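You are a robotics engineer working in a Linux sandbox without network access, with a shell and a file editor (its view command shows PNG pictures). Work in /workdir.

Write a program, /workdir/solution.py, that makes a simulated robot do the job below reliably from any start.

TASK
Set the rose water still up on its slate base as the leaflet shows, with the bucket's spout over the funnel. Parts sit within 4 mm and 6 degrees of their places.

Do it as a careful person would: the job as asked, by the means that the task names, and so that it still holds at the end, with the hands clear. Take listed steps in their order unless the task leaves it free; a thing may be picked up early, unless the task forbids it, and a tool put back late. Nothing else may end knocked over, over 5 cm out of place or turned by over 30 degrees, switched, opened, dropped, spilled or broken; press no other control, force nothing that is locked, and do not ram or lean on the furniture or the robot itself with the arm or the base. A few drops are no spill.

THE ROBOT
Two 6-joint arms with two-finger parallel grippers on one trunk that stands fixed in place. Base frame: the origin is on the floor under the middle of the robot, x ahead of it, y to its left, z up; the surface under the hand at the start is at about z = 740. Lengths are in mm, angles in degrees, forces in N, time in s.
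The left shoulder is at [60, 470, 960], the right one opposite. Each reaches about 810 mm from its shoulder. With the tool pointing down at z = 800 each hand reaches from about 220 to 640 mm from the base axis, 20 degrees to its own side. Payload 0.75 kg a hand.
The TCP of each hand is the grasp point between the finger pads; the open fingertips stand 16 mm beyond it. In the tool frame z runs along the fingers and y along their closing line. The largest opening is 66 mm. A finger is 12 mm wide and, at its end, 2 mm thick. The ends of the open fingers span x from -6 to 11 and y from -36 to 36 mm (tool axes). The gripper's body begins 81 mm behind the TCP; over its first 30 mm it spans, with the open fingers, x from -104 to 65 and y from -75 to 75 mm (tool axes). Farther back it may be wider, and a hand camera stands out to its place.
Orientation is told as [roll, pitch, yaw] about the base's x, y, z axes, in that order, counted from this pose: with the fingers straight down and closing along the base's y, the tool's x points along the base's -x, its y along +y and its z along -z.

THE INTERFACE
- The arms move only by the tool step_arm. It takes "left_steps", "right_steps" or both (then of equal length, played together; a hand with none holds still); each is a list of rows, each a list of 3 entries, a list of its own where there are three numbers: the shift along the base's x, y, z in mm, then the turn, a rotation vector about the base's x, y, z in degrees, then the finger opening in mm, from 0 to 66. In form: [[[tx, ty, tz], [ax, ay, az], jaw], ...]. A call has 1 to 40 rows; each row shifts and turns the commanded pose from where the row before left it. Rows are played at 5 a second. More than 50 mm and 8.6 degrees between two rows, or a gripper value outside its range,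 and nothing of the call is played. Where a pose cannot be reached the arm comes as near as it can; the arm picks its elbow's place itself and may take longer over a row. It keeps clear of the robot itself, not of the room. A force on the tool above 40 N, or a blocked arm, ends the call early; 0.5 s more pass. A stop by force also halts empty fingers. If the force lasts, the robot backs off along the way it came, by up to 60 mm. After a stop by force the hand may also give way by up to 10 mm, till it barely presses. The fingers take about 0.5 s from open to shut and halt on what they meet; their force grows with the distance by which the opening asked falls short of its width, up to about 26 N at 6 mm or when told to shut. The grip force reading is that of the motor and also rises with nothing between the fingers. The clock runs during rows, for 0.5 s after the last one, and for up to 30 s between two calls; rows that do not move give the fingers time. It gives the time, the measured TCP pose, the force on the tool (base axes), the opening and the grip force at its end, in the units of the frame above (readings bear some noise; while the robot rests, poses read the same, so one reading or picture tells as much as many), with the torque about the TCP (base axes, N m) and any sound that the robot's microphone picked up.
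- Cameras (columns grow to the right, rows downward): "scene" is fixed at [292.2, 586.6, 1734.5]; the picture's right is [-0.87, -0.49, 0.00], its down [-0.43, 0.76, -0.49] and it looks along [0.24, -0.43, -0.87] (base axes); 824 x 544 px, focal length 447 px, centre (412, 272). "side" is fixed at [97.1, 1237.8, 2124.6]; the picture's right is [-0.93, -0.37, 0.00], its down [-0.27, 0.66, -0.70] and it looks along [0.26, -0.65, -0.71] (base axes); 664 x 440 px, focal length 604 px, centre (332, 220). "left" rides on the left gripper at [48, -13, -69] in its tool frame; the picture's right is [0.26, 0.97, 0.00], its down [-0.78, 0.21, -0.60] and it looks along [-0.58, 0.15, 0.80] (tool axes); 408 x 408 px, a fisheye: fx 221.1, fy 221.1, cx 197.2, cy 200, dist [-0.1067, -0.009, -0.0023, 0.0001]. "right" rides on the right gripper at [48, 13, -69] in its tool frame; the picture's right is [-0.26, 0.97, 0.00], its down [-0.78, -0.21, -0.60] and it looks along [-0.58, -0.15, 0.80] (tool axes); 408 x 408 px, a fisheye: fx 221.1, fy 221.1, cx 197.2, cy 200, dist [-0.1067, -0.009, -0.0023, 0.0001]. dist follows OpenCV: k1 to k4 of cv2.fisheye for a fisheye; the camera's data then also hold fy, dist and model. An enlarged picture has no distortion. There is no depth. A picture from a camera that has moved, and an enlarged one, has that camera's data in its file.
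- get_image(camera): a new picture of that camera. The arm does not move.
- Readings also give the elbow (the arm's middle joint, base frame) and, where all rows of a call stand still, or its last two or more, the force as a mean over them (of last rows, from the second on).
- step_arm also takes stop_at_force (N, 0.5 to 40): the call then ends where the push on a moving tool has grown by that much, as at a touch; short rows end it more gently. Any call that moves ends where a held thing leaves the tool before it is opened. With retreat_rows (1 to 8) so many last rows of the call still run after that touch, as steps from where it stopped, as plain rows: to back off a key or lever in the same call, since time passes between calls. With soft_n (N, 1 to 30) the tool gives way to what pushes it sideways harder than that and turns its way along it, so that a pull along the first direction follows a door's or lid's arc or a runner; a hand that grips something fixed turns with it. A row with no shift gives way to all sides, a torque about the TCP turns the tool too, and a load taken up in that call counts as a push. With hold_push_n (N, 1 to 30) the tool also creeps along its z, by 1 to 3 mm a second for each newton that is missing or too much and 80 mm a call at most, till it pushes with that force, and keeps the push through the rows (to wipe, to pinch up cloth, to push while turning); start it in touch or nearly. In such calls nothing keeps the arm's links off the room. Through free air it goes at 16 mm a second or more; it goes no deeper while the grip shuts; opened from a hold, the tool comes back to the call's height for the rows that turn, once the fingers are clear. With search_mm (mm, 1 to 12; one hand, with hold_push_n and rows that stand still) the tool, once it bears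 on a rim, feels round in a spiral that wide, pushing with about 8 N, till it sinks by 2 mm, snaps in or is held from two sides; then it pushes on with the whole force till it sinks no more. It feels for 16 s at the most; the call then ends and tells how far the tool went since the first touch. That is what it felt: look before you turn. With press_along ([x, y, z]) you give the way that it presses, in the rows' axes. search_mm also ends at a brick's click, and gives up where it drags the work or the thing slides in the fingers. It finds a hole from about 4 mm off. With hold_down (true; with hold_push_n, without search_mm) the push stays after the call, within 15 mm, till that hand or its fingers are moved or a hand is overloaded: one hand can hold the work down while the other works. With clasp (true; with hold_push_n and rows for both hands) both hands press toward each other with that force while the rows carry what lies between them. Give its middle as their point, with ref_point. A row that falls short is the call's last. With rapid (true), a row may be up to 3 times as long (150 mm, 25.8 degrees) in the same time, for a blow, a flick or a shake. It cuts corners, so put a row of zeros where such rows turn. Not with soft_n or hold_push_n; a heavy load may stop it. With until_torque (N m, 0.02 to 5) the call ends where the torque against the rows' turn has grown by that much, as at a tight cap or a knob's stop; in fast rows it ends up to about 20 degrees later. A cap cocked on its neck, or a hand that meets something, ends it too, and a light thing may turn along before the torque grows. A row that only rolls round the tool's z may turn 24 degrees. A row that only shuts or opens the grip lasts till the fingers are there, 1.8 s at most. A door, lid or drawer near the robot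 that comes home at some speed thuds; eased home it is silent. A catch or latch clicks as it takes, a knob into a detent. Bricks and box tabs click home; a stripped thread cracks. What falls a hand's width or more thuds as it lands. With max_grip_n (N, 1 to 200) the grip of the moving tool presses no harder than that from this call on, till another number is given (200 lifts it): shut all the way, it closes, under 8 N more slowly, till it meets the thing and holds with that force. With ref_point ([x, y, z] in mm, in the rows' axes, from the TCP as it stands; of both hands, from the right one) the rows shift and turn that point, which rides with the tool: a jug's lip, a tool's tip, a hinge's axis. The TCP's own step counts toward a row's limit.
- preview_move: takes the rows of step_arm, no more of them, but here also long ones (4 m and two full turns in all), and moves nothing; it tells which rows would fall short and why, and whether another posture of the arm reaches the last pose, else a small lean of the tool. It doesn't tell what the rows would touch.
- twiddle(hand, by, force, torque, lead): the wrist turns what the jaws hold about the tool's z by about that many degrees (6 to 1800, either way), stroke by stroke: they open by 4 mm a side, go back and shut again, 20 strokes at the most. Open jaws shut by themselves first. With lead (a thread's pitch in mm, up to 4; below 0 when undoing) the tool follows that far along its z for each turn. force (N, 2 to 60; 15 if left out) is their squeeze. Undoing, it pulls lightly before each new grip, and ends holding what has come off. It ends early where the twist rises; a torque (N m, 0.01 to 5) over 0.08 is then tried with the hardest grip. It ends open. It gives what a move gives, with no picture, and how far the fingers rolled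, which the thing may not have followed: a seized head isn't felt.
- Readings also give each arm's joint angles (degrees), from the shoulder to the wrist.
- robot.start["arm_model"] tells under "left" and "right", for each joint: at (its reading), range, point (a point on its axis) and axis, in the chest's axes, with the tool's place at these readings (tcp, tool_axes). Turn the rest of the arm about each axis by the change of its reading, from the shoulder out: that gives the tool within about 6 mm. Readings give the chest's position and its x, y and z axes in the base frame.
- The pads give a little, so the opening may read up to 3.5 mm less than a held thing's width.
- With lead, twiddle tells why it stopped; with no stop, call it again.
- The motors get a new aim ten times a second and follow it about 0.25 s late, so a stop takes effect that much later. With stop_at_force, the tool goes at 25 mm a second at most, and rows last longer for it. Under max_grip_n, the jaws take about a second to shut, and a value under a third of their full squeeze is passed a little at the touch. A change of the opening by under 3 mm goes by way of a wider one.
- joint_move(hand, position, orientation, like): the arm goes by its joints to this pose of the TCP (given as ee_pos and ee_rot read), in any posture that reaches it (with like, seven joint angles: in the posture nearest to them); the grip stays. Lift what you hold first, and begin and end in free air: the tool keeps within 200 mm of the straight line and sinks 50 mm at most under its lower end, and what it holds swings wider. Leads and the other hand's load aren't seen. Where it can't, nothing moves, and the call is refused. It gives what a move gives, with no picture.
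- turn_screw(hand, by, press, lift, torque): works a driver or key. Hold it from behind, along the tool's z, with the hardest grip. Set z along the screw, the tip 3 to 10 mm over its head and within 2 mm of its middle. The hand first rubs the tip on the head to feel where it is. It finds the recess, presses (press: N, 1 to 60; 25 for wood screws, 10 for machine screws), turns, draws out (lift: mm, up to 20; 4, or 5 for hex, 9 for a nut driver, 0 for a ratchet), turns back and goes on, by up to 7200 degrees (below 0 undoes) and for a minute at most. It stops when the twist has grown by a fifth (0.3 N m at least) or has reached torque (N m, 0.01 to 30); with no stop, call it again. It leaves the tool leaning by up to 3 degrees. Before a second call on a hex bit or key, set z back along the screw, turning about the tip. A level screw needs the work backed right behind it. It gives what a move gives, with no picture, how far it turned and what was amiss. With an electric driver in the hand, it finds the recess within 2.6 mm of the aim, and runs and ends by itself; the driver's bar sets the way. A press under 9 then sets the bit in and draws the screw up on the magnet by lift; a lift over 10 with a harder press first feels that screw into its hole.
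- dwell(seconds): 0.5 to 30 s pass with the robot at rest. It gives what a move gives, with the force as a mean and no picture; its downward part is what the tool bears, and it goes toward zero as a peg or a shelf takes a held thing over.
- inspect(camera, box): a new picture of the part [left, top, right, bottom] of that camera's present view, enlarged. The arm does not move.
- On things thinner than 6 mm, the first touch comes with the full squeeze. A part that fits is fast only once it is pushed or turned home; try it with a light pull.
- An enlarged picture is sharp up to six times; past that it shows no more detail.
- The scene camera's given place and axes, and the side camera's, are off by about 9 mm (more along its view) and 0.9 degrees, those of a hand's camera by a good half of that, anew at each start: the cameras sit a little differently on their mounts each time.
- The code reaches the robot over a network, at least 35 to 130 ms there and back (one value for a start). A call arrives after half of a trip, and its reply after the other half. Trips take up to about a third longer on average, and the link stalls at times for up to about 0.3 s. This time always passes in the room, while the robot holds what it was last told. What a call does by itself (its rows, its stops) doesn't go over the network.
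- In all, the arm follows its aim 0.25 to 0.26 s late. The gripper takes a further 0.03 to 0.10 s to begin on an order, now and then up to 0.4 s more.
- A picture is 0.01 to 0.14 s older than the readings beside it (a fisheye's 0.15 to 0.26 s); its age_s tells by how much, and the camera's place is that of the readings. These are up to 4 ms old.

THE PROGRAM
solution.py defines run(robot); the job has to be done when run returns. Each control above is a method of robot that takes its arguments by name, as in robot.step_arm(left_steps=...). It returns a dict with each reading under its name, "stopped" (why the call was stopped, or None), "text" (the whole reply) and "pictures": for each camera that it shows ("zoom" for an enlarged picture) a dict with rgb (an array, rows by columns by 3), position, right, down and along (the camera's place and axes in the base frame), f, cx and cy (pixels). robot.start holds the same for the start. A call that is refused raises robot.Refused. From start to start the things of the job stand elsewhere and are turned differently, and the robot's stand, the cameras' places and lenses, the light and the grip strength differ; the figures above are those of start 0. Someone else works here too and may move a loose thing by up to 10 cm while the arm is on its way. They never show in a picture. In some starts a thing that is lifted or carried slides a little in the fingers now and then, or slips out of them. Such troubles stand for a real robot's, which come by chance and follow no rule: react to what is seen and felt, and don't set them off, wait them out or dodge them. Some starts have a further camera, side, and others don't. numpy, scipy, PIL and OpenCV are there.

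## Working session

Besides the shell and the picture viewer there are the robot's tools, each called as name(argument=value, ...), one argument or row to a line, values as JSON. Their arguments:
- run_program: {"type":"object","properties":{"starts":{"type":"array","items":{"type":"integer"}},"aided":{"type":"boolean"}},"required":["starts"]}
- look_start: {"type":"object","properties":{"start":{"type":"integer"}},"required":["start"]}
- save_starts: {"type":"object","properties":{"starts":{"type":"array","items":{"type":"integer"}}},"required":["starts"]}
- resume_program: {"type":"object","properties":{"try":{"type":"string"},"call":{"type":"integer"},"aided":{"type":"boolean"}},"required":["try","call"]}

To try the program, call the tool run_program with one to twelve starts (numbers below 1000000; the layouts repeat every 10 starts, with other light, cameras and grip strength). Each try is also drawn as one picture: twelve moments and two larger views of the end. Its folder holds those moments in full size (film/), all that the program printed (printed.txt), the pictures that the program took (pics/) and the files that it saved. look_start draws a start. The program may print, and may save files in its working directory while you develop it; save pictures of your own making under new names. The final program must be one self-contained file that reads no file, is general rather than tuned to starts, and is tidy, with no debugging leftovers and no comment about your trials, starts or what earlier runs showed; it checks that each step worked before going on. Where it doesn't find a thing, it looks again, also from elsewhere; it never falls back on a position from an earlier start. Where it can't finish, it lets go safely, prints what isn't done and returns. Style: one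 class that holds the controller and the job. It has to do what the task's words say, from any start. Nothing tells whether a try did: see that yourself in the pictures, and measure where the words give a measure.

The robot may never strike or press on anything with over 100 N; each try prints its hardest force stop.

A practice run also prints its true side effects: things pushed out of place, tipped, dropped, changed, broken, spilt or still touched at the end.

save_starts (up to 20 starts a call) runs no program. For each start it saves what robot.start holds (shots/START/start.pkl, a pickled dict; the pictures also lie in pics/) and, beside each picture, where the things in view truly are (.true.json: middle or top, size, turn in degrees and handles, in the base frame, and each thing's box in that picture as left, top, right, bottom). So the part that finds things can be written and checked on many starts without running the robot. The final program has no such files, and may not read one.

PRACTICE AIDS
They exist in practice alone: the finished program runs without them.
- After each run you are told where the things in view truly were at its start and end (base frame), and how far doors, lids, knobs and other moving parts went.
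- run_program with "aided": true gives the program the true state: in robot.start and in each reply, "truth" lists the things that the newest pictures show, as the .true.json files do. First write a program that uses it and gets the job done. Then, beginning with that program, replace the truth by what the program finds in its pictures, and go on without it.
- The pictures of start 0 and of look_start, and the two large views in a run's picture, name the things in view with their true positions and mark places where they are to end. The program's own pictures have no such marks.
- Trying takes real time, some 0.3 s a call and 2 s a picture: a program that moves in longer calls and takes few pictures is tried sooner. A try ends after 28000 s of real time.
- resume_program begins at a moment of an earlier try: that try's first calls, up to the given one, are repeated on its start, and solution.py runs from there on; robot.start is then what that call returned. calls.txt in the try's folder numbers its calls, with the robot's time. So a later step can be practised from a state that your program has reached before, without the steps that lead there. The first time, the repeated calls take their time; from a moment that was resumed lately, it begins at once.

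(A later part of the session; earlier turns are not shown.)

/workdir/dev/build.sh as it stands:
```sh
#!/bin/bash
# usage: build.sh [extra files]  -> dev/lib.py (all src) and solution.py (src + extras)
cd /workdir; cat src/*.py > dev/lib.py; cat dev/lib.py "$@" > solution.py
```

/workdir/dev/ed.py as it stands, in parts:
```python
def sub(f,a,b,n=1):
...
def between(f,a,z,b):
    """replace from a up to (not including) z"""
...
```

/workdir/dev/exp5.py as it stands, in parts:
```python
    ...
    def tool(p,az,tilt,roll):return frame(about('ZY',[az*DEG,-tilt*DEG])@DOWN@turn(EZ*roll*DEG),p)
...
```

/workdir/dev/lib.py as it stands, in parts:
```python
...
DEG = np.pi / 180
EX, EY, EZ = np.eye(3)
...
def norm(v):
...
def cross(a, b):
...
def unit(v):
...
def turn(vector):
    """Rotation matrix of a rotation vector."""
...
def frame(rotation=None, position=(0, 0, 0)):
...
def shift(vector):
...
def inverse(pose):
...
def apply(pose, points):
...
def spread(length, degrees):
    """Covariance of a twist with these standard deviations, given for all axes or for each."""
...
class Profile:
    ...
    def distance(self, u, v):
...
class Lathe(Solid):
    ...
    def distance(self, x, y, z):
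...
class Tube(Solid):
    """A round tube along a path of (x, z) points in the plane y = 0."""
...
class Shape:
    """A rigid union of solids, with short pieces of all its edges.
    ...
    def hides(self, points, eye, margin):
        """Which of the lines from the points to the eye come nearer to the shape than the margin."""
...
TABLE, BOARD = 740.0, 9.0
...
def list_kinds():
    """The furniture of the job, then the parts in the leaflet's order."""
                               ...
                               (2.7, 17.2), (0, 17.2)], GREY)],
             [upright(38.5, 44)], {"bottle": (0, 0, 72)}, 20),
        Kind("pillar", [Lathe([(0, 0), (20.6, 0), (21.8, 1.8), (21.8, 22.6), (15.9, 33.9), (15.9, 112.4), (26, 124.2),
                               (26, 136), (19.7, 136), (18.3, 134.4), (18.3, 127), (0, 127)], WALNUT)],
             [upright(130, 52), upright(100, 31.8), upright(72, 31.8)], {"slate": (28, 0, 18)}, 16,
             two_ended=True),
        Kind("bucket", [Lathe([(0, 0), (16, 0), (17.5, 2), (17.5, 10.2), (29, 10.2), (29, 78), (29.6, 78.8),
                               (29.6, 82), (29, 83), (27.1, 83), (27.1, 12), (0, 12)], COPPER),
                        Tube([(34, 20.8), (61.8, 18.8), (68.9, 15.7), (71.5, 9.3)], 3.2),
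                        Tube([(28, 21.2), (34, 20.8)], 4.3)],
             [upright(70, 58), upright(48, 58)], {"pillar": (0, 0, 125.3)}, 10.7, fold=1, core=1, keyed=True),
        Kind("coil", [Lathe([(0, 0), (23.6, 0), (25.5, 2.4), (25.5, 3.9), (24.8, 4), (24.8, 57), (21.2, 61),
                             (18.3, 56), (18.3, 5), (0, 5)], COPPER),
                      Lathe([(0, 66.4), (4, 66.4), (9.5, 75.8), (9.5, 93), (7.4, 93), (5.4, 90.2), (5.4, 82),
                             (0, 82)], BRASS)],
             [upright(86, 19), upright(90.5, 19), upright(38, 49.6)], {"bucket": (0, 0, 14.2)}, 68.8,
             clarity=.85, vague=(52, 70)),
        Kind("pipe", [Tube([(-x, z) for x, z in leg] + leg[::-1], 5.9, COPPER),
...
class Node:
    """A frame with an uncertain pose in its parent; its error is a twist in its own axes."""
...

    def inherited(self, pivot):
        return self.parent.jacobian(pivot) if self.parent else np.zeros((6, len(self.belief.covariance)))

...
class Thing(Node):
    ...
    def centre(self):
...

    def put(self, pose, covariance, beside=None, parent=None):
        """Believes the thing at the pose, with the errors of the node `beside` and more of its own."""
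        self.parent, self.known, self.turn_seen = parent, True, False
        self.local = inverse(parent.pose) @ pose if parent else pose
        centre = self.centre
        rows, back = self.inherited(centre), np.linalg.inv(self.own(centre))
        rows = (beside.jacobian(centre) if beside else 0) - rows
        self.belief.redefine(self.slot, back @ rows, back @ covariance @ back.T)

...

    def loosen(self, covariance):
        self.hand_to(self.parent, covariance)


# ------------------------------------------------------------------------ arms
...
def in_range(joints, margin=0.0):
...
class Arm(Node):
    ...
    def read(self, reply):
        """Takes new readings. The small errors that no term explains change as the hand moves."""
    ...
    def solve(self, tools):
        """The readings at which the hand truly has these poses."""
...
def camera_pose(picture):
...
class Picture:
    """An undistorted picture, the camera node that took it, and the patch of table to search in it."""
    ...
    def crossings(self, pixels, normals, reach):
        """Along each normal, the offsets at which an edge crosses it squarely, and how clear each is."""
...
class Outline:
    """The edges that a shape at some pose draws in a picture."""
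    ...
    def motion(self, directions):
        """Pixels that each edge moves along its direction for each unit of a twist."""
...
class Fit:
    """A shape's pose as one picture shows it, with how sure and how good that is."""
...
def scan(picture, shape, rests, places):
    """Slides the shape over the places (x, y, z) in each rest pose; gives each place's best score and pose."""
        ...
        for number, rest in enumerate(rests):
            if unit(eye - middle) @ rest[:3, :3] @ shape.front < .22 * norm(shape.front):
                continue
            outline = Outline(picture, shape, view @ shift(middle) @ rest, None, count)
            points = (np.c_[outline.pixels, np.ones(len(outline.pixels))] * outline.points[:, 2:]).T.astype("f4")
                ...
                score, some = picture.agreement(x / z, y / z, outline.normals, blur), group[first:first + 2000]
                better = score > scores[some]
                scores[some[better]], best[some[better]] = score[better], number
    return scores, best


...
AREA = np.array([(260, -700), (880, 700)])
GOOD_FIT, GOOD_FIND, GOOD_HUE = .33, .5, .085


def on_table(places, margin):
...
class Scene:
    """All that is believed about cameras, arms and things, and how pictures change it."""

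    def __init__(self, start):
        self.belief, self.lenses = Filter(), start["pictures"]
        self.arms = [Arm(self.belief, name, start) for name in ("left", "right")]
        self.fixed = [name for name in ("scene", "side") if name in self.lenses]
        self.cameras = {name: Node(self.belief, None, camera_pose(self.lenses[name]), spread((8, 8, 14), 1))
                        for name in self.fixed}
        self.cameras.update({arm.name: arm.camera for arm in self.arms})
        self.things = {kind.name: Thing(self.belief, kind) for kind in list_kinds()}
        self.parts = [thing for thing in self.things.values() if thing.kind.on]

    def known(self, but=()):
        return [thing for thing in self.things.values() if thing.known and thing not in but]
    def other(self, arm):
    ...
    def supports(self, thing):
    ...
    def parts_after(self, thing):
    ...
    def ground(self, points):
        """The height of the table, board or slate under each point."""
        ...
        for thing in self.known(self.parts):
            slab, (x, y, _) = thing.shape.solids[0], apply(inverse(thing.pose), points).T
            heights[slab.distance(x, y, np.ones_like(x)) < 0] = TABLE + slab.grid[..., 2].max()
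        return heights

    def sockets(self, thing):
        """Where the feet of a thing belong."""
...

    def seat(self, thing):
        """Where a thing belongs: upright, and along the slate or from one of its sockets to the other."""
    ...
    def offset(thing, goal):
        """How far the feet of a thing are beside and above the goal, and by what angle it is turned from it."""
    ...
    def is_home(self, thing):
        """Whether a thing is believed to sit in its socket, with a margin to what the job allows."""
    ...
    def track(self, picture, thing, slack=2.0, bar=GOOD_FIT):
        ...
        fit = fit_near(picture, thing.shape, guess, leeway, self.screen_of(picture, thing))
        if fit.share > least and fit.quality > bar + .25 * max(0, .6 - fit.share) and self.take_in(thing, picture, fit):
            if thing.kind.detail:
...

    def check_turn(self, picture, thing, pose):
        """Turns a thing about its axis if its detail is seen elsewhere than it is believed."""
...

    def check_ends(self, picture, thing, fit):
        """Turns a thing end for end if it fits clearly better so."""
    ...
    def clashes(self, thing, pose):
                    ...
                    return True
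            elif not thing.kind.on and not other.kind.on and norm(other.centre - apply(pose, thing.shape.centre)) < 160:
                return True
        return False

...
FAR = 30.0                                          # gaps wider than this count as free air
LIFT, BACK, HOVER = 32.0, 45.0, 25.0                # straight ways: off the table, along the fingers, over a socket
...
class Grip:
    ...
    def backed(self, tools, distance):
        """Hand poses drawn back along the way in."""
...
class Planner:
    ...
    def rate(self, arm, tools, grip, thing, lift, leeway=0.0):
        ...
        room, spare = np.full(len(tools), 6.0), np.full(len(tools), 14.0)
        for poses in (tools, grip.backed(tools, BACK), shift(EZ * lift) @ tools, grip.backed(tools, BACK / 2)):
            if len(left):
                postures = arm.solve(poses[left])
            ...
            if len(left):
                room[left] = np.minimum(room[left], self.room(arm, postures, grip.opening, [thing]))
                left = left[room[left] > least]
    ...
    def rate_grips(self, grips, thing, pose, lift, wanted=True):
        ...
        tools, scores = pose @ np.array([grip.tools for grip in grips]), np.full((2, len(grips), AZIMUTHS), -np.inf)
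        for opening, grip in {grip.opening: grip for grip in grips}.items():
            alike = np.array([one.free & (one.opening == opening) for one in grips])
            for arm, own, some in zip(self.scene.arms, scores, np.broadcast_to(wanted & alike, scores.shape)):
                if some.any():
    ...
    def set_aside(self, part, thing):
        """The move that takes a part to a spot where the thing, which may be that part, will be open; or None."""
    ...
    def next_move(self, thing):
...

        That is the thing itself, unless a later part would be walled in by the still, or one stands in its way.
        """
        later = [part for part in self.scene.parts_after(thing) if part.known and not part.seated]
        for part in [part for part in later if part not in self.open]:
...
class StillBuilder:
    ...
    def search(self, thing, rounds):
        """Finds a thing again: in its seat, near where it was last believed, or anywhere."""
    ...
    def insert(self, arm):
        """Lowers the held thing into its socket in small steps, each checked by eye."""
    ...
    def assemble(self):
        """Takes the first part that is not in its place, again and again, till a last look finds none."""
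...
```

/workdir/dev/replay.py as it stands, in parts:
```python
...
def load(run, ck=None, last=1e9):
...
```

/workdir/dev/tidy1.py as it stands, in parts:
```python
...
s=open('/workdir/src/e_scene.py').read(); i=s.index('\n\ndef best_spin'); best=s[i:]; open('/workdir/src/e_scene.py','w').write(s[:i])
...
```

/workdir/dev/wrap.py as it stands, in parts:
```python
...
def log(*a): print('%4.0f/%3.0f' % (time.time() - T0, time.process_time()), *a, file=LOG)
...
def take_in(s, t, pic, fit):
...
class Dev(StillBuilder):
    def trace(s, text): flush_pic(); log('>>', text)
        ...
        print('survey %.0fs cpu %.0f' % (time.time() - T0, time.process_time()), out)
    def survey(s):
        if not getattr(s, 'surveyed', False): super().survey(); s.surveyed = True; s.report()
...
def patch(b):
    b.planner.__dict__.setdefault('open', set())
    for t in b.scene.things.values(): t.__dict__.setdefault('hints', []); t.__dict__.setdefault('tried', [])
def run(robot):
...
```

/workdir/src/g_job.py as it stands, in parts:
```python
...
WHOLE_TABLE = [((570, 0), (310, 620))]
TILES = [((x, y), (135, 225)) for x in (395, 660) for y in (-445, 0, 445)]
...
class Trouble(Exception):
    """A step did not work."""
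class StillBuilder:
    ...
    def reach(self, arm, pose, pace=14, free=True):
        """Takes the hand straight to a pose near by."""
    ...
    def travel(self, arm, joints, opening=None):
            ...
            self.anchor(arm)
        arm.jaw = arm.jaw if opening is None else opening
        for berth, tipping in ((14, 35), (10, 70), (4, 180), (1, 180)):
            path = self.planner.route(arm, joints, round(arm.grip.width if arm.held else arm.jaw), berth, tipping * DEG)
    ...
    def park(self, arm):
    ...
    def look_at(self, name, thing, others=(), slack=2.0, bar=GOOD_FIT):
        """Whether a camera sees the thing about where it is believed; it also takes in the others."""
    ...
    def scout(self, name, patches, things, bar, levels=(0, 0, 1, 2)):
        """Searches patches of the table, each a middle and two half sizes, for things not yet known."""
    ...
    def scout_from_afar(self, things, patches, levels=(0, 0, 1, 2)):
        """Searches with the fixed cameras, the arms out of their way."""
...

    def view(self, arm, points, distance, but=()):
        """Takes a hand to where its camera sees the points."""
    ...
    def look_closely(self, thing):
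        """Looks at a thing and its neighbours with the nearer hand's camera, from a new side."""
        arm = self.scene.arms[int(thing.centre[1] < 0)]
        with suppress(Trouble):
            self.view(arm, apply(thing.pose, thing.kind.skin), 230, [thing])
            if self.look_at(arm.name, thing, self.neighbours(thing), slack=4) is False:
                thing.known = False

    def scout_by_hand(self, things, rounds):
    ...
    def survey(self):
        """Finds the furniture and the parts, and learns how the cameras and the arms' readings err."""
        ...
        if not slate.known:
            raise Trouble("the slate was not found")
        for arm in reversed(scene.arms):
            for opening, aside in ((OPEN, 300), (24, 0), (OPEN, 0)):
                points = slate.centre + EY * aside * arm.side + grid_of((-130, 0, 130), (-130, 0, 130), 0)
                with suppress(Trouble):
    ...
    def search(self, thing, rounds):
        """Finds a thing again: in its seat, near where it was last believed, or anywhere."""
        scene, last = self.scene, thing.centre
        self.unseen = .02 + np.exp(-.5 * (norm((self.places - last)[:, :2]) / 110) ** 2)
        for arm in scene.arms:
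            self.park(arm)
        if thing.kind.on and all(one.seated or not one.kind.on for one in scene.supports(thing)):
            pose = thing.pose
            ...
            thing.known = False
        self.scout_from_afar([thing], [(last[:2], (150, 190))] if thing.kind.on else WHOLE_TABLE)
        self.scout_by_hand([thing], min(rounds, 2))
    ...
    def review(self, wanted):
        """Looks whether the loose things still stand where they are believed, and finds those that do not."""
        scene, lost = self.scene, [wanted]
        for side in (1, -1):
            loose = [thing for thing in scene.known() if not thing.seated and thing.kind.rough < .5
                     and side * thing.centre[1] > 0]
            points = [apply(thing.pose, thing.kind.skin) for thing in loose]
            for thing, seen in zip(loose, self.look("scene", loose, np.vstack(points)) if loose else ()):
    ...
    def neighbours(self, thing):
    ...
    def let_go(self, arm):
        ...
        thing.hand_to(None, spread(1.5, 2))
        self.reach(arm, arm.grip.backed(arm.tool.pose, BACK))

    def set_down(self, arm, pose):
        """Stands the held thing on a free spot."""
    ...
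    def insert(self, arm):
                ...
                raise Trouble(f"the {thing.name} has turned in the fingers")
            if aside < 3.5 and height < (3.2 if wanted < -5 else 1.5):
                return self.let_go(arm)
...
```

View /workdir/view/a.png

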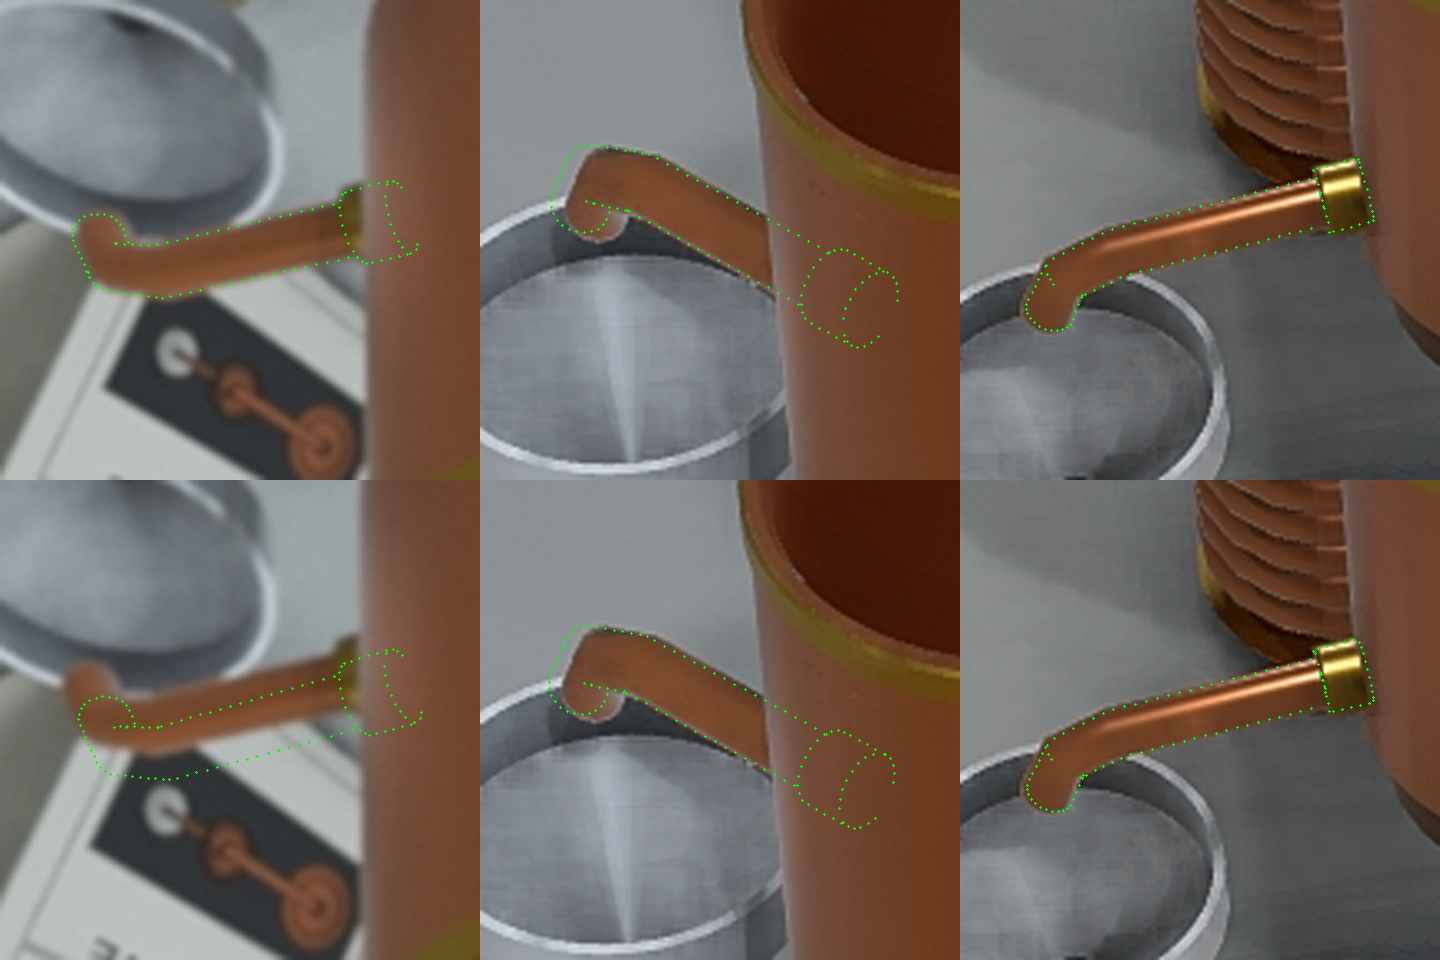

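```bash
cd /workdir/dev; export OMP_NUM_THREADS=1 OPENBLAS_NUM_THREADS=1; grep -n "class Tube" -A22 ../src/a_geometry.py; for r in 90 91 93 95 96 97 98; do grep "CHECKPOINT bucket\|CHECKPOINT coil " ../runs/019_start$r/log.txt | awk '{printf "%s %s  ", $(NF-2), $NF}'; echo $r; done
cat > t_spout2.py <<'E'
from replay import *
import re
out=[]
for run in ['019_start%d'%k for k in (90,91,92,93,95,96,97,98)]:
    L=open(f'/workdir/runs/{run}/log.txt').read(); last=int(re.search(r'CHECKPOINT coil call (\d+)',L)[1]); cks=re.findall(r'CHECKPOINT (bucket\d?) call (\d+)',L)
    ck=[c for c,n in cks if int(n)<last-8][-1]
    m,b,r=load(run,ck,last); ot=m.Scene.take_in; fits=[]; st=dict(free=False)
    def ti(s,t,p,f):
        ok=ot(s,t,p,f)
        if t.name=='bucket' and ok and t.parent not in [a.tool for a in s.arms] and s.offset(t,s.seat(t))[0]<6: fits.append((p.tag,dict(f=p.f,cx=p.middle[0],cy=p.middle[1],rgb=p.rgb),f.pose,p.camera.pose,s.things['slate'].pose))
        return ok
    m.Scene.take_in=ti
    try: b.assemble()
    except Diverged as e: pass
    out.append((run,fits)); print(run,[f[0] for f in fits],flush=True)
pickle.dump(out,open('/tmp/spout.pkl','wb'))
E
python t_spout2.py
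```

```text
201:class Tube(Solid):
202-    """A round tube along a path of (x, z) points in the plane y = 0."""
203-
204-    def __init__(self, path, radius, colour=None):
205-        self.radius, self.profile = radius, Profile(np.array(path, float), False)
206-        path = np.insert(np.array(path, float), 1, 0, axis=1)
207-        legs = unit(np.diff(path, axis=0))
208-        across = cross(EY, unit(np.vstack([legs[:1], legs]) + np.vstack([legs, legs[-1:]])))
209-        cos, sin = circle(24)
210-        loops = path[:, None] + radius * (cos[:, None] * across[:, None] + sin[:, None] * EY)
211-        super().__init__(np.concatenate([0 * loops[:1] + path[0], loops, 0 * loops[:1] + path[-1]]), colour)
212-
213-    def distance(self, x, y, z):
214-        return np.sqrt(self.profile.distance(x, z) ** 2 + y ** 2) - self.radius
215-
216-
217-class Block(Solid):
218-    """A convex solid through loops of as many corners each."""
219-
220-    def __init__(self, loops, colour=None):
221-        loops = np.array(loops, float)
222-        if cross(loops[0, 1] - loops[0, 0], loops[0, 2] - loops[0, 1]) @ (loops[-1, 0] - loops[0, 0]) < 0:
223-            loops = loops[:, ::-1]
bucket 329  coil 356  90
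bucket 496  coil 521  91
bucket 346  coil 374  93
bucket 356  bucket2 382  coil 386  95
bucket 473  bucket2 501  bucket3 530  coil 557  96
bucket 333  coil 361  bucket2 408  bucket3 549  bucket4 633  bucket5 709  97
bucket 447  bucket2 470  coil 498  98
019_start90 ['0354_right', '0355_scene', '0356_side']
019_start91 ['0519_right', '0520_scene', '0521_side']
019_start92 ['0424_left', '0425_scene', '0426_side']
019_start93 ['0372_right', '0373_scene', '0374_side']
019_start95 ['0381_right', '0382_side', '0383_scene', '0384_scene', '0385_side', '0386_side']
019_start96 ['0531_scene', '0532_scene', '0533_side', '0534_scene', '0535_side', '0537_right', '0539_right', '0555_right', '0556_scene', '0557_side']
019_start97 ['0359_right', '0360_scene', '0361_side']
019_start98 ['0497_left', '0498_side']
```

```bash
cd /workdir/dev; export OMP_NUM_THREADS=1 OPENBLAS_NUM_THREADS=1; cat > t_spout3.py <<'E'
import pickle
exec(open('lib.py').read()); np.set_printoptions(precision=2,suppress=True,linewidth=200)
D=pickle.load(open('/tmp/spout.pkl','rb')); K=[k for k in list_kinds() if k.name=='bucket'][0]
D=[(r,[f for f in fs if r[-2:]!='96' or f[0]>'055']) for r,fs in D]
path=np.array([(34,20.8),(61.8,18.8),(68.9,15.7),(71.5,9.3)]); rad=3.2
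views=[]; spins=np.zeros(len(D))
for i,(run,fs) in enumerate(D):
    for tag,d,pose,cam,slate in fs:
        p=Picture(d,None); core=Fit(p,K.core,pose,spread(.5,.5),lambda q:q[:,2]<0,pose).pose
        W=cam@core; a=np.arctan2(W[1,0],W[0,0])-np.arctan2(slate[1,0],slate[0,0]); a=(a+np.pi)%(2*np.pi)-np.pi
        views.append((i,tag,p,core@frame(turn(-EZ*a)))); spins[i]=a
for it in range(7):
    sh=Shape([Tube(path,rad)],.7); A=[];B=[]; res=[]
    for i,tag,p,base in views:
        pose=base@frame(turn(EZ*spins[i])); back=inverse(pose)
        o=Outline(p,sh,pose,lambda q:K.core.hides(apply(back,q),back[:3,3],-.3),80)
        if len(o.points)<10: continue
        sc=o.scale.mean(); off,cl=p.crossings(o.pixels,o.normals,3*sc+1); w=cl*np.exp(-.5*(off/(sc*max(.5,1.8-.3*it)))**2); y=(w*off).sum(1)/(w.sum(1)+1e-9)/sc; w=w.sum(1)/(w.sum(1)+.15)*o.outer
        L=apply(back,o.points); pull=o.motion(o.normals)[:,:3]@pose[:3,:3]/sc
        ts=np.linspace(0,3,61); C=np.c_[np.interp(ts,range(4),path[:,0]),np.interp(ts,range(4),path[:,1])]; t=ts[cdist(L[:,[0,2]],C).argmin(1)]
        H=np.maximum(1-np.abs(t[:,None]-np.arange(4)),0); S=np.zeros((len(t),len(D))); S[:,i]=np.sum(pull*cross(EZ,L),1)
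        outw=np.sum(pull*unit(L-np.insert(C[cdist(L[:,[0,2]],C).argmin(1)],1,0,axis=1)),1)
        A.append(np.c_[H*pull[:,:1],H*pull[:,2:],outw,S]*np.sqrt(w)[:,None]); B.append(y*np.sqrt(w)); res.append(np.sqrt(np.sum(w*y*y)/w.sum()))
    A=np.vstack(A);B=np.concatenate(B); R=np.r_[100,3,3,1,[.3]*5,[1]*len(D)]
    x=np.linalg.solve(A.T@A+np.diag(R),A.T@B); path+=x[:8].reshape(2,4).T; rad+=x[8]; spins+=x[9:]
    print(path.tolist() if 0 else path.ravel(),round(rad,2),spins/DEG,np.mean(res).round(2))
E
python t_spout3.py
```

```text
[33.83 19.93 62.33 18.   68.97 15.36 71.81  8.02] 2.93 [ 1.01 -1.13 -1.49  1.4   2.7  -2.8   2.86 -0.67] 0.88
[33.7  19.45 62.44 17.52 69.08 14.98 72.04  7.27] 2.87 [ 1.08 -1.53 -1.46  1.58  2.4  -2.46  2.47 -0.41] 0.7
[33.61 19.14 62.47 17.18 69.09 14.6  72.15  6.97] 2.94 [ 1.15 -1.77 -1.34  1.66  1.99 -2.19  2.09 -0.12] 0.63
[33.57 19.03 62.54 16.9  69.07 14.25 72.12  6.9 ] 3.07 [ 1.21 -1.94 -1.14  1.6   1.49 -1.95  1.79  0.26] 0.54
[33.59 19.08 62.46 16.88 68.98 14.11 72.11  6.83] 3.18 [ 1.25 -2.01 -1.    1.18  1.04 -1.71  1.66  0.61] 0.45
[33.63 19.25 62.35 16.85 68.99 13.89 72.1   6.79] 3.28 [ 1.28 -2.07 -0.97  0.89  0.51 -1.48  1.61  0.76] 0.4
[33.67 19.3  62.36 16.68 69.12 13.57 72.14  6.71] 3.33 [ 1.36 -2.13 -1.    0.9  -0.17 -1.14  1.57  0.85] 0.35
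```

```bash
cd /workdir/dev; export OMP_NUM_THREADS=1 OPENBLAS_NUM_THREADS=1; sed -i 's/range(7)/range(16)/; s/max(.5,1.8-.3\*it)/max(.7,1.8-.12*it)/' t_spout3.py; python t_spout3.py | tail -5
```

```text
[33.21 19.21 62.16 16.37 69.46 13.18 72.23  6.5 ] 3.35 [ 1.49 -2.26 -1.05  1.05 -0.93 -0.89  1.52  0.94] 0.27
[33.21 19.23 62.19 16.36 69.47 13.17 72.23  6.51] 3.35 [ 1.49 -2.27 -1.05  1.05 -0.93 -0.88  1.52  0.94] 0.27
[33.21 19.24 62.19 16.35 69.47 13.16 72.22  6.5 ] 3.35 [ 1.49 -2.27 -1.05  1.05 -0.94 -0.87  1.52  0.95] 0.27
[33.21 19.24 62.19 16.35 69.46 13.16 72.22  6.51] 3.35 [ 1.49 -2.27 -1.05  1.05 -0.94 -0.88  1.52  0.95] 0.27
[33.21 19.24 62.19 16.35 69.48 13.15 72.22  6.5 ] 3.35 [ 1.49 -2.27 -1.05  1.06 -0.94 -0.88  1.52  0.95] 0.27
```

```bash
cd /workdir/dev; cat ed.py; cp -r ../src ../bak/src_019; cat > e1.py <<'E'
from ed import *
sub('b','''Tube([(34, 20.8), (61.8, 18.8), (68.9, 15.7), (71.5, 9.3)], 3.2),
                        Tube([(28, 21.2), (34, 20.8)], 4.3)],''','''Tube([(34, 19.1), (62.2, 16.35), (69.5, 13.15), (72.2, 6.5)], 3.35),
                        Tube([(28, 19.7), (34, 19.1)], 4.4)],''')
# planner: closed fingers too
sub('f','''        for poses in (tools, grip.backed(tools, BACK), shift(EZ * lift) @ tools, grip.backed(tools, BACK / 2)):
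''','''        for poses, opening in ((tools, grip.opening), (grip.backed(tools, BACK), grip.opening),
                               (shift(EZ * lift) @ tools, grip.width), (tools, grip.width),
                               (grip.backed(tools, BACK / 2), grip.opening)):
''')
sub('f','self.room(arm, postures, grip.opening, [thing]))','self.room(arm, postures, opening, [thing]))')
sub('f','''        for opening, grip in {grip.opening: grip for grip in grips}.items():
            alike = np.array([one.free & (one.opening == opening) for one in grips])
''','''        for width, grip in {grip.width: grip for grip in grips}.items():
            alike = np.array([one.free & (one.width == width) for one in grips])
''')
# leaflet seen edge-on
sub('d','''            if unit(eye - middle) @ rest[:3, :3] @ shape.front < .22 * norm(shape.front):
                continue
''','''            facing = unit(eye - places[group]) @ rest[:3, :3] @ shape.front >= .25 * norm(shape.front)
            if not facing.any():
                continue
''')
sub('d','better = score > scores[some]','better = (score > scores[some]) & facing[first:first + 2000]')
sub('e','''            elif not thing.kind.on and not other.kind.on and norm(other.centre - apply(pose, thing.shape.centre)) < 160:
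                return True
''','''            elif not thing.kind.on and not other.kind.on:
                if cdist(points[:, :2], other.centre[None, :2]).min() < .7 * other.shape.half[:2].min():
                    return True
''')
# cameras
sub('c','''    def inherited(self, pivot):''','''    def loosen(self, covariance):
        self.belief.covariance[self.slot, self.slot] += covariance

    def inherited(self, pivot):''')
sub('e','''GOOD_FIT, GOOD_FIND, GOOD_HUE = .33, .5, .085
''','''GOOD_FIT, GOOD_FIND, GOOD_HUE = .33, .5, .085
MOUNTING = spread((8, 8, 14), 1)
''')
sub('e','''    """All that is believed about cameras, arms and things, and how pictures change it."""
''','''    """All that is believed about cameras, arms and things, and how pictures change it.

    `misses` tells for each camera how often it has lately failed to see things that ought to stay put.
    """
''')
sub('e','''        self.cameras = {name: Node(self.belief, None, camera_pose(self.lenses[name]), spread((8, 8, 14), 1))
                        for name in self.fixed}
''','''        self.cameras = {name: Node(self.belief, None, camera_pose(self.lenses[name]), MOUNTING) for name in self.fixed}
''')
sub('e','''        self.parts = [thing for thing in self.things.values() if thing.kind.on]
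''','''        self.parts = [thing for thing in self.things.values() if thing.kind.on]
        self.misses = Counter()
''')
between('e','        if fit.share > least and fit.quality > bar','    def check_turn','''        seen = fit.share > least and fit.quality > bar + .25 * max(0, .6 - fit.share)
        seen = seen and self.take_in(thing, picture, fit)
        if fit.share > .4 and (thing.seated or thing.name == "slate"):
            self.misses[picture.camera] += .25 * ((not seen) - self.misses[picture.camera])
        if not seen:
            return False if fit.share > .6 else None
        if thing.kind.detail:
            self.check_turn(picture, thing, fit.pose)
        if thing.kind.flip is not None and thing.parent is None and picture.camera.parent and fit.share > .7:
            self.check_ends(picture, thing, fit)
        return True

''')
sub('e','''    def sockets(self, thing):''','''    def topmost(self, thing):
        """The last of the parts that are piled on a thing, or the thing itself if it is free to be lifted."""
        sweep = np.vstack([apply(shift(EZ * height) @ thing.pose, thing.kind.skin) for height in range(4, 40, 4)])
        for part in [part for part in self.parts_after(thing) if part.known]:
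            points = apply(part.pose, part.kind.skin)
            if np.all(points[:, 2] > self.ground(points) + 6):
                if np.any(part.shape.distance(apply(inverse(part.pose), sweep)) < 0):
                    return self.topmost(part)
        return thing

    def sockets(self, thing):''')
sub('f','''        That is the thing itself, unless a later part would be walled in by the still, or one stands in its way.
        """
''','''        That is the thing itself, unless a later part lies on it, would be walled in by the still, or is in its way.
        """
        if (top := self.scene.topmost(thing)) is not thing:
            return self.set_aside(top, top)
''')
# job
sub('g','''        arm.jaw = arm.jaw if opening is None else opening
''','''        if opening not in (None, arm.jaw):
            if any(self.planner.room(arm, arm.joints[None], gap)[0] < 4 for gap in (opening, (arm.jaw + opening) // 2)):
                self.park(arm)
            arm.jaw = opening
''')
sub('g','''        self.reach(arm, arm.grip.backed(arm.tool.pose, BACK))

''','''        poses = np.array([arm.grip.backed(arm.tool.pose, BACK + more) for more in (0, 15, 30)])
        room = np.minimum(self.planner.room(arm, arm.solve(poses), opening), 8)
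        self.reach(arm, poses[np.argmax(np.where(in_range(arm.solve(poses)), room, -FAR))])

''')
sub('g','(3.2 if wanted < -5 else 1.5)','(3.2 if wanted < -5 else 2.2)')
sub('g','''    def view(self, arm, points''','''    def align(self, name):
        """Learns anew where a fixed camera sits from all that is known, the furniture first."""
        camera = self.scene.cameras[name]
        for arm in self.scene.arms:
            self.park(arm)
        camera.loosen(MOUNTING)
        self.scene.misses[camera] = 0
        self.scout(name, WHOLE_TABLE + TILES[1::3], [], GOOD_FIND)

    def view(self, arm, points''')
sub('g','''            raise Trouble("the slate was not found")
''','''            raise Trouble("the slate was not found")
        for name in scene.fixed[1:]:
            self.align(name)
''')
between('g','        if thing.kind.on and all(one.seated or not','        self.scout_from_afar([thing], [(last','''        guesses = [(pose, spread(10, 12), None)] if thing.kind.on and last[2] > TABLE + 80 else []
        if thing.kind.on and all(one.seated or not one.kind.on for one in scene.supports(thing)):
            seat, support = scene.seat(thing), scene.supports(thing)[0]
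            guesses = [(seat, spread(1.5, 2), support), (shift(8 * EZ) @ seat, spread(8, 12), support)] + guesses
        for guess in guesses:
            thing.put(*guess)
            if any(self.look_at(name, thing, bar=GOOD_FIND) for name in scene.fixed):
                if scene.is_home(thing) or self.look_closely(thing):
                    return
            thing.put(pose, spread(50, 30))
            thing.known = False
''')
sub('g','''        """Finds a thing again: in its seat, near where it was last believed, or anywhere."""
        scene, last = self.scene, thing.centre
''','''        """Finds a thing again: in its seat or askew there, near where it was last believed, or anywhere."""
        scene, pose, last = self.scene, thing.pose, thing.centre
''')
sub('g','''        """Looks at a thing and its neighbours with the nearer hand's camera, from a new side."""
        arm = self.scene.arms[int(thing.centre[1] < 0)]
        with suppress(Trouble):
            self.view(arm, apply(thing.pose, thing.kind.skin), 230, [thing])
            if self.look_at(arm.name, thing, self.neighbours(thing), slack=4) is False:
                thing.known = False
''','''        """Whether the nearer hand's camera sees a thing from a new side; it also takes in its neighbours."""
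        arm, seen = self.scene.arms[int(thing.centre[1] < 0)], None
        with suppress(Trouble):
            self.view(arm, apply(thing.pose, thing.kind.skin), 230, [thing])
            seen = self.look_at(arm.name, thing, self.neighbours(thing), slack=4)
        thing.known = seen is not False
        return seen
''')
sub('g','''        scene, lost = self.scene, [wanted]
''','''        scene, lost = self.scene, [wanted]
        for name in scene.fixed:
            if scene.misses[scene.cameras[name]] > .6:
                self.align(name)
''')
sub('w',"    b.planner.__dict__.setdefault('open', set())\n","    b.planner.__dict__.setdefault('open', set()); b.scene.__dict__.setdefault('misses', Counter())\n")
sub('w',"    def survey(s):","    def align(s, name):\n        s.trace('ALIGN ' + name); super().align(name)\n    def survey(s):")
E
python e1.py; cd ..; dev/build.sh dev/wrap.py; awk 'length>120' src/*.py; grep -n "def search" -A26 src/g_job.py
```

```text
def sub(f,a,b,n=1):
    f='/workdir/'+{'a':'src/a_geometry.py','b':'src/b_things.py','c':'src/c_estimate.py','d':'src/d_vision.py','e':'src/e_scene.py','f':'src/f_plan.py','g':'src/g_job.py','w':'dev/wrap.py'}[f]
    s=open(f).read(); assert s.count(a)>=1,(f,a); assert n==0 or s.count(a)==1,('many',f,a); open(f,'w').write(s.replace(a,b))
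def between(f,a,z,b):
    """replace from a up to (not including) z"""
    g='/workdir/'+{'a':'src/a_geometry.py','b':'src/b_things.py','c':'src/c_estimate.py','d':'src/d_vision.py','e':'src/e_scene.py','f':'src/f_plan.py','g':'src/g_job.py','w':'dev/wrap.py'}[f]
    s=open(g).read(); assert s.count(a)==1,(f,a,s.count(a)); i=s.index(a); j=s.index(z,i+1) if z else len(s); open(g,'w').write(s[:i]+b+s[j:])
263:    def search(self, thing, rounds):
264-        """Finds a thing again: in its seat or askew there, near where it was last believed, or anywhere."""
265-        scene, pose, last = self.scene, thing.pose, thing.centre
266-        self.unseen = .02 + np.exp(-.5 * (norm((self.places - last)[:, :2]) / 110) ** 2)
267-        for arm in scene.arms:
268-            self.park(arm)
269-        guesses = [(pose, spread(10, 12), None)] if thing.kind.on and last[2] > TABLE + 80 else []
270-        if thing.kind.on and all(one.seated or not one.kind.on for one in scene.supports(thing)):
271-            seat, support = scene.seat(thing), scene.supports(thing)[0]
272-            guesses = [(seat, spread(1.5, 2), support), (shift(8 * EZ) @ seat, spread(8, 12), support)] + guesses
273-        for guess in guesses:
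274-            thing.put(*guess)
275-            if any(self.look_at(name, thing, bar=GOOD_FIND) for name in scene.fixed):
276-                if scene.is_home(thing) or self.look_closely(thing):
277-                    return
278-            thing.put(pose, spread(50, 30))
279-            thing.known = False
280-        self.scout_from_afar([thing], [(last[:2], (150, 190))] if thing.kind.on else WHOLE_TABLE)
281-        self.scout_by_hand([thing], min(rounds, 2))
282-        self.scout_from_afar([thing], TILES)
283-        self.scout_by_hand([thing], rounds)
284-
285-    def review(self, wanted):
286-        """Looks whether the loose things still stand where they are believed, and finds those that do not."""
287-        scene, lost = self.scene, [wanted]
288-        for name in scene.fixed:
289-            if scene.misses[scene.cameras[name]] > .6:
```

```bash
cd /workdir/dev; export OMP_NUM_THREADS=1 OPENBLAS_NUM_THREADS=1; cat > t_furn.py <<'E'
from replay import *
import time
for run in sys.argv[1:]:
    m,b,r=load(run,None,5); t0=time.time(); fur=[t for t in b.scene.things.values() if not t.kind.on]
    try: b.scout_from_afar(fur,m.WHOLE_TABLE,(0,0))
    except Diverged as e: pass
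    print(run[4:],' '.join('%s %s'%(t.name[:4],'%d,%d q%.2f'%(*t.centre[:2],t.quality) if t.known else 'NONE') for t in fur),'%.0fs'%(time.time()-t0),flush=True)
E
(timeout 560 python t_furn.py 019_start9{0..9} 015_start66 015_start6{1,2,4,8,9} > /tmp/f1.txt 2>&1 &  timeout 560 python t_furn.py 017_start8{0..9} 016_start7{1,2,3,4,6,7} > /tmp/f2.txt 2>&1; wait); cat /tmp/f1.txt /tmp/f2.txt
cat > t_miss.py <<'E'
import re,glob,collections
for f in sorted(glob.glob('/workdir/runs/01[679]_*/log.txt')):
    M=collections.Counter(); top=collections.Counter(); seated=set(); order=['burner','wick ho','stand','pot','sieve','column','basket','dome','bottle','funnel','pillar','bucket','coil','pipe']
    for l in open(f):
        if c:=re.search(r'CHECKPOINT ([a-z]+)',l):
            seated=set(order[:[o[:4] for o in order].index(c[1][:4])])
            for k in M: top[k]=max(top[k],M[k])
        if c:=re.search(r'\d+_(scene|side) ',l):
            for n,s,sh in re.findall(r'\| ([a-z ]+?) +([+?-]) q\S+ s(\S+)',l):
                if float(sh)>.4 and (n in seated or n=='slate'): M[c[1]]+=.25*((s!='+')-M[c[1]])
    print(f.split('/')[3][4:],{k:round(v,2) for k,v in top.items()},end='; ')
E
python t_miss.py
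```

```text
start90 slat 507,-15 q0.82 boil 464,299 q0.72 cool 491,-330 q0.64 leaf 809,278 q0.81 6s
start91 slat 644,-124 q0.66 boil 482,233 q0.85 cool 477,-402 q0.59 leaf 811,236 q0.63 7s
start92 slat 560,3 q0.74 boil 455,314 q0.64 cool 473,-304 q0.58 leaf 775,301 q0.75 6s
start93 slat 512,-114 q0.79 boil 497,210 q0.63 cool 480,-432 q0.55 leaf 794,205 q0.74 7s
start94 slat 494,-79 q0.74 boil 476,-395 q0.73 cool 476,-395 q0.66 leaf 793,205 q0.59 6s
start95 slat NONE boil 440,190 q0.62 cool 443,-443 q0.43 leaf NONE 9s
start96 slat 566,-80 q0.65 boil 428,298 q0.78 cool 412,-322 q0.58 leaf 735,299 q0.47 5s
start97 slat 498,0 q0.75 boil 494,282 q0.66 cool 508,-348 q0.54 leaf 788,274 q0.71 6s
start98 slat 641,110 q0.75 boil 491,438 q0.69 cool 473,-194 q0.62 leaf 819,430 q0.74 6s
start99 slat 449,-12 q0.82 boil 426,302 q0.78 cool 431,-328 q0.63 leaf 753,290 q0.76 5s
start66 slat 584,-72 q0.71 boil 443,303 q0.76 cool 433,-318 q0.58 leaf 750,308 q0.69 5s
start61 slat 667,-94 q0.71 boil 503,261 q0.75 cool 502,-375 q0.48 leaf 831,274 q0.54 5s
start62 slat NONE boil 461,300 q0.74 cool NONE leaf 788,286 q0.70 9s
start64 slat 522,-52 q0.69 boil 499,-372 q0.71 cool 499,-372 q0.60 leaf 832,240 q0.67 5s
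start68 slat 654,125 q0.71 boil 493,-184 q0.68 cool 493,-184 q0.59 leaf 824,449 q0.75 6s
start69 slat 468,-16 q0.71 boil 446,-331 q0.67 cool 446,-331 q0.64 leaf 779,281 q0.71 5s
start80 slat 498,-33 q0.66 boil 461,283 q0.58 cool 475,-349 q0.56 leaf 807,252 q0.75 7s
start81 slat 673,-116 q0.73 boil 503,241 q0.77 cool 512,-398 q0.79 leaf 835,246 q0.75 5s
start82 slat 538,-38 q0.75 boil 442,278 q0.61 cool 441,-344 q0.58 leaf 764,251 q0.79 6s
start83 slat 531,-120 q0.73 boil 513,204 q0.69 cool 502,-439 q0.57 leaf 809,201 q0.74 6s
start84 slat 498,-75 q0.71 boil 478,-393 q0.69 cool 478,-393 q0.61 leaf 802,214 q0.74 6s
start85 slat 447,-129 q0.69 boil 438,172 q0.70 cool 437,-464 q0.56 leaf 755,155 q0.69 6s
start86 slat 547,-114 q0.69 boil 412,265 q0.82 cool 390,-355 q0.68 leaf 721,265 q0.78 5s
start87 slat 468,-11 q0.79 boil 470,272 q0.58 cool 470,-360 q0.53 leaf 766,257 q0.72 5s
start88 slat 635,145 q0.73 boil 483,476 q0.62 cool 465,-161 q0.49 leaf 818,472 q0.68 4s
start89 slat 450,-22 q0.77 boil 428,-338 q0.77 cool 428,-337 q0.62 leaf 761,274 q0.76 5s
start71 slat 640,-109 q0.73 boil 477,245 q0.85 cool 474,-387 q0.66 leaf 803,250 q0.70 6s
start72 slat 529,-14 q0.80 boil 436,300 q0.77 cool 432,-320 q0.64 leaf 755,276 q0.49 5s
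start73 slat 540,-104 q0.76 boil 512,-423 q0.76 cool 512,-423 q0.66 leaf 818,219 q0.72 5s
start74 slat 508,-76 q0.76 boil 484,-392 q0.77 cool 485,-392 q0.67 leaf 812,201 q0.72 6s
start76 slat 588,-55 q0.71 boil 442,318 q0.73 cool 439,-301 q0.60 leaf 751,332 q0.64 4s
start77 slat 479,-23 q0.71 boil 480,260 q0.58 cool 485,-371 q0.51 leaf 773,248 q0.75 5s
start71 {'scene': 0, 'side': 0.2}; start72 {'scene': 0, 'side': 0}; start73 {'scene': 0, 'side': 0}; start74 {'scene': 0, 'side': 0}; start76 {'scene': 0, 'side': 0}; start77 {'scene': 0.25, 'side': 0}; start80 {'scene': 0.18, 'side': 0}; start81 {'scene': 0, 'side': 0}; start82 {'scene': 0, 'side': 0}; start83 {'scene': 0.19, 'side': 0}; start84 {'scene': 0.25, 'side': 0}; start85 {'scene': 0, 'side': 0}; start86 {'scene': 0, 'side': 0}; start87 {'scene': 0, 'side': 0}; start88 {'scene': 0, 'side': 0}; start89 {'scene': 0, 'side': 0.03}; start90 {'scene': 0, 'side': 0}; start91 {'scene': 0, 'side': 0}; start92 {'scene': 0, 'side': 0.2}; start93 {'scene': 0, 'side': 0}; start94 {'scene': 0, 'side': 0}; start95 {'scene': 0.25, 'side': 0}; start96 {'scene': 0, 'side': 0}; start97 {'scene': 0.54, 'side': 0.46}; start98 {'scene': 0, 'side': 0}; start99 {'scene': 0, 'side': 1.0}; 
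```

```bash
cd /workdir/dev; export OMP_NUM_THREADS=1 OPENBLAS_NUM_THREADS=1; cat > e2.py <<'E'
from ed import *
sub('e','''                if cdist(points[:, :2], other.centre[None, :2]).min() < .7 * other.shape.half[:2].min():
                    return True
''','''                if other.covers(.6 * points + .4 * apply(pose, thing.shape.centre)).any():
                    return True
''')
sub('e','''            slab, (x, y, _) = thing.shape.solids[0], apply(inverse(thing.pose), points).T
            heights[slab.distance(x, y, np.ones_like(x)) < 0] = TABLE + slab.grid[..., 2].max()
''','''            heights[thing.covers(points)] = TABLE + thing.shape.solids[0].grid[..., 2].max()
''')
sub('c','''    def put(self, pose, covariance''','''    def covers(self, points):
        """Which points lie over the slab that a piece of furniture stands on."""
        x, y, _ = apply(inverse(self.pose), points).T
        return self.shape.solids[0].distance(x, y, np.ones_like(x)) < 0

    def put(self, pose, covariance''')
E
python e2.py; ./build.sh dev/wrap.py; (timeout 560 python t_furn.py 019_start9{4,8,2} 015_start6{6,4,8,9} > /tmp/f1.txt 2>&1 &  timeout 560 python t_furn.py 017_start8{4,9,6,8} 016_start7{3,4} > /tmp/f2.txt 2>&1; wait); cat /tmp/f1.txt /tmp/f2.txt; cat t_rand.py
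```

```text
start94 slat 494,-79 q0.74 boil 472,235 q0.63 cool 476,-396 q0.66 leaf 793,204 q0.59 5s
start98 slat 641,110 q0.75 boil 491,438 q0.69 cool 473,-194 q0.62 leaf 819,430 q0.74 5s
start92 slat 560,3 q0.74 boil 455,314 q0.64 cool 473,-304 q0.58 leaf 775,301 q0.75 6s
start66 slat 584,-72 q0.71 boil 443,303 q0.76 cool 433,-318 q0.58 leaf 750,308 q0.69 6s
start64 slat 524,-46 q0.69 boil 480,281 q0.40 cool 500,-368 q0.60 leaf 836,248 q0.67 5s
start68 slat 654,122 q0.71 boil 496,447 q0.62 cool 493,-189 q0.59 leaf 823,448 q0.75 5s
start69 slat 466,-14 q0.71 boil 447,301 q0.59 cool 443,-329 q0.64 leaf 778,282 q0.70 4s
start84 slat 498,-76 q0.71 boil 476,238 q0.57 cool 479,-394 q0.61 leaf 802,213 q0.74 4s
start89 slat 448,-23 q0.77 boil 429,293 q0.73 cool 426,-339 q0.62 leaf 758,274 q0.76 6s
start86 slat 547,-114 q0.69 boil 412,265 q0.82 cool 390,-355 q0.68 leaf 721,265 q0.78 5s
start88 slat 635,145 q0.73 boil 483,476 q0.62 cool 465,-161 q0.49 leaf 818,472 q0.68 5s
start73 slat 538,-107 q0.76 boil 516,217 q0.70 cool 511,-426 q0.66 leaf 815,218 q0.72 4s
start74 slat 508,-76 q0.76 boil 490,240 q0.63 cool 485,-391 q0.67 leaf 812,202 q0.72 5s
# t_rand.py first last : plans whole jobs on random layouts with perfect execution
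from replay import *
import time
m,b,r=load('017_start80','burner'); globals().update({k:v for k,v in m.__dict__.items() if not k.startswith('__') and k not in('run','load')})
def layout(seed):
    g=np.random.default_rng(seed); u=m.Upk(open(f'/workdir/runs/017_start8{seed%10}/ck_burner.pkl','rb')); u.robot=None; d=u.load()[1]; sc,pl=d['scene'],d['planner']
    pl.open=set()
    for t in sc.things.values(): t.tried=[]
    for t in sc.parts: t.known=False
    sl=sc.things['slate']; base=sl.pose
    for _ in range(99):
        p=shift(np.r_[g.uniform(-20,20,2),0])@base@frame(turn(EZ*(g.uniform(-8,8)+180*g.integers(2))*DEG))
        rs=[min(norm(apply(p,EX*x)[:2]-[60,s*470]) for s in(1,-1)) for x in(-92,28,100)]
        if rs[0]<735 and rs[2]<780: sl.put(p,spread(1,1)); break
    for k in g.permutation(14):
        t=sc.parts[k]
        for _ in range(3000):
            xy=np.array([g.uniform(285,780),g.uniform(-170,600) if k<8 else g.uniform(-645,30)])
            if min(norm(xy-[60,s*470]) for s in(1,-1))>735: continue
            rests=t.kind.rests(int(g.random()<.12 or False) * (t.name!='sieve')); rests=rests or t.kind.rests(0)
            if t.name=='pipe': rests=[frame(about('ZX',[g.uniform(0,7),90*DEG]),(0,0,6))] if g.random()<.3 else rests
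            p=shift(np.r_[xy,740])@frame(turn(EZ*g.uniform(0,7)))@rests[g.integers(len(rests))]
            P=apply(p,t.kind.skin); h=sc.ground(P)
            if h.max()>750 or P[:,0].min()<262: continue
            p=shift(EZ*(h.max()-740))@p; P=apply(p,t.kind.skin)
            if all(cdist(P[:,:2],apply(o.pose,o.kind.skin if 'board' not in o.name else o.kind.skin[o.kind.skin[:,2]>10])[:,:2]).min()>(24 if o.kind.on or o is sl else 10 if o.name=='leaflet' else 2) for o in sc.known()) and sc.things['leaflet'].shape.distance(apply(inverse(sc.things['leaflet'].pose),P)).min()>5 and not(abs(apply(inverse(sc.things['leaflet'].pose),P)[:,0]).min()<260 and apply(inverse(sc.things['leaflet'].pose),P)[:,1].max()>20): break
        t.put(p,spread(1,1))
    for a in sc.arms: a.joints=pl.rest_posture(a); a.absorb(np.zeros(18))
    return sc,pl
if __name__=='__main__':
  for seed in (range(int(sys.argv[1]),int(sys.argv[2])) if sys.argv[1]!='-' else map(int,sys.argv[2:])):
    sc,pl=layout(seed); out=[]; t0=time.time()
    for t in sc.parts:
        note=''; c=t.centre.round().astype(int); tilt=np.degrees(np.arccos(min(1,t.pose[2,2])))
        for hop in range(7):
            p=pl.next_move(t)
            if p is None:
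                note+='NONE'
                seat=[np.isfinite(pl.rate_goal(grips_for(t.kind,k),t,sc.seat(t),t.kind.depth+HOVER)).any() for k in(False,True)]
                note+='(seat)' if not any(seat) else ''
                break
            part,p=p[0],p[1:]; note+='<%s>'%part.name[:4] if part is not t else ''
            note+='t'*(p[1].rise>0)
            if p[3] is None: break
            note+='s' if p[3][2,2]>.9 else 'l'; part.put(p[3],spread(1,1))
        else: note+='LOOP'
        if note and note not in('s',): out.append('%s %s'%(t.name[:4],note)+(' %s t%.0f'%(c[:2],tilt) if note!=note.lower() else ''))
        t.put(sc.seat(t),spread(1,1)); t.seated=True
    sl=sc.things['slate'].pose
    print(seed,'%.0fs'%(time.time()-t0),sl[:2,3].astype(int),round(np.degrees(np.arctan2(sl[1,0],sl[0,0]))),', '.join(out),flush=True)
```

```bash
cd /workdir/dev; export OMP_NUM_THREADS=1 OPENBLAS_NUM_THREADS=1; (timeout 500 python t_rand.py 0 8 > /tmp/f1.txt 2>&1 &  timeout 500 python t_rand.py 8 16 > /tmp/f2.txt 2>&1; wait); cat /tmp/f1.txt /tmp/f2.txt; echo '{"resume":"/workdir/runs/019_start97/ck_bucket2.pkl","limit":1800}' > conf.json
```

```text
0 17s [518 -39] -98 
1 285s [ 650 -111] -11 wick t, stan <pot>st, bask lllllllLOOP [519  41] t120
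2 29s [528 -33] 89 wick t
3 104s [ 505 -129] 96 
4 49s [524 -75] 98 pot t, colu t, bask t
8 44s [630 117] -6 bott st, funn st
9 15s [476 -26] 92 buck t
10 21s [531 -41] 95 burn l
11 11s [643 -92] -12 burn t, wick t
12 13s [528  -7] 79 
13 80s [ 536 -105] 96 wick l, colu l
14 22s [520 -81] -87 
15 27s [455 -98] 1 
```

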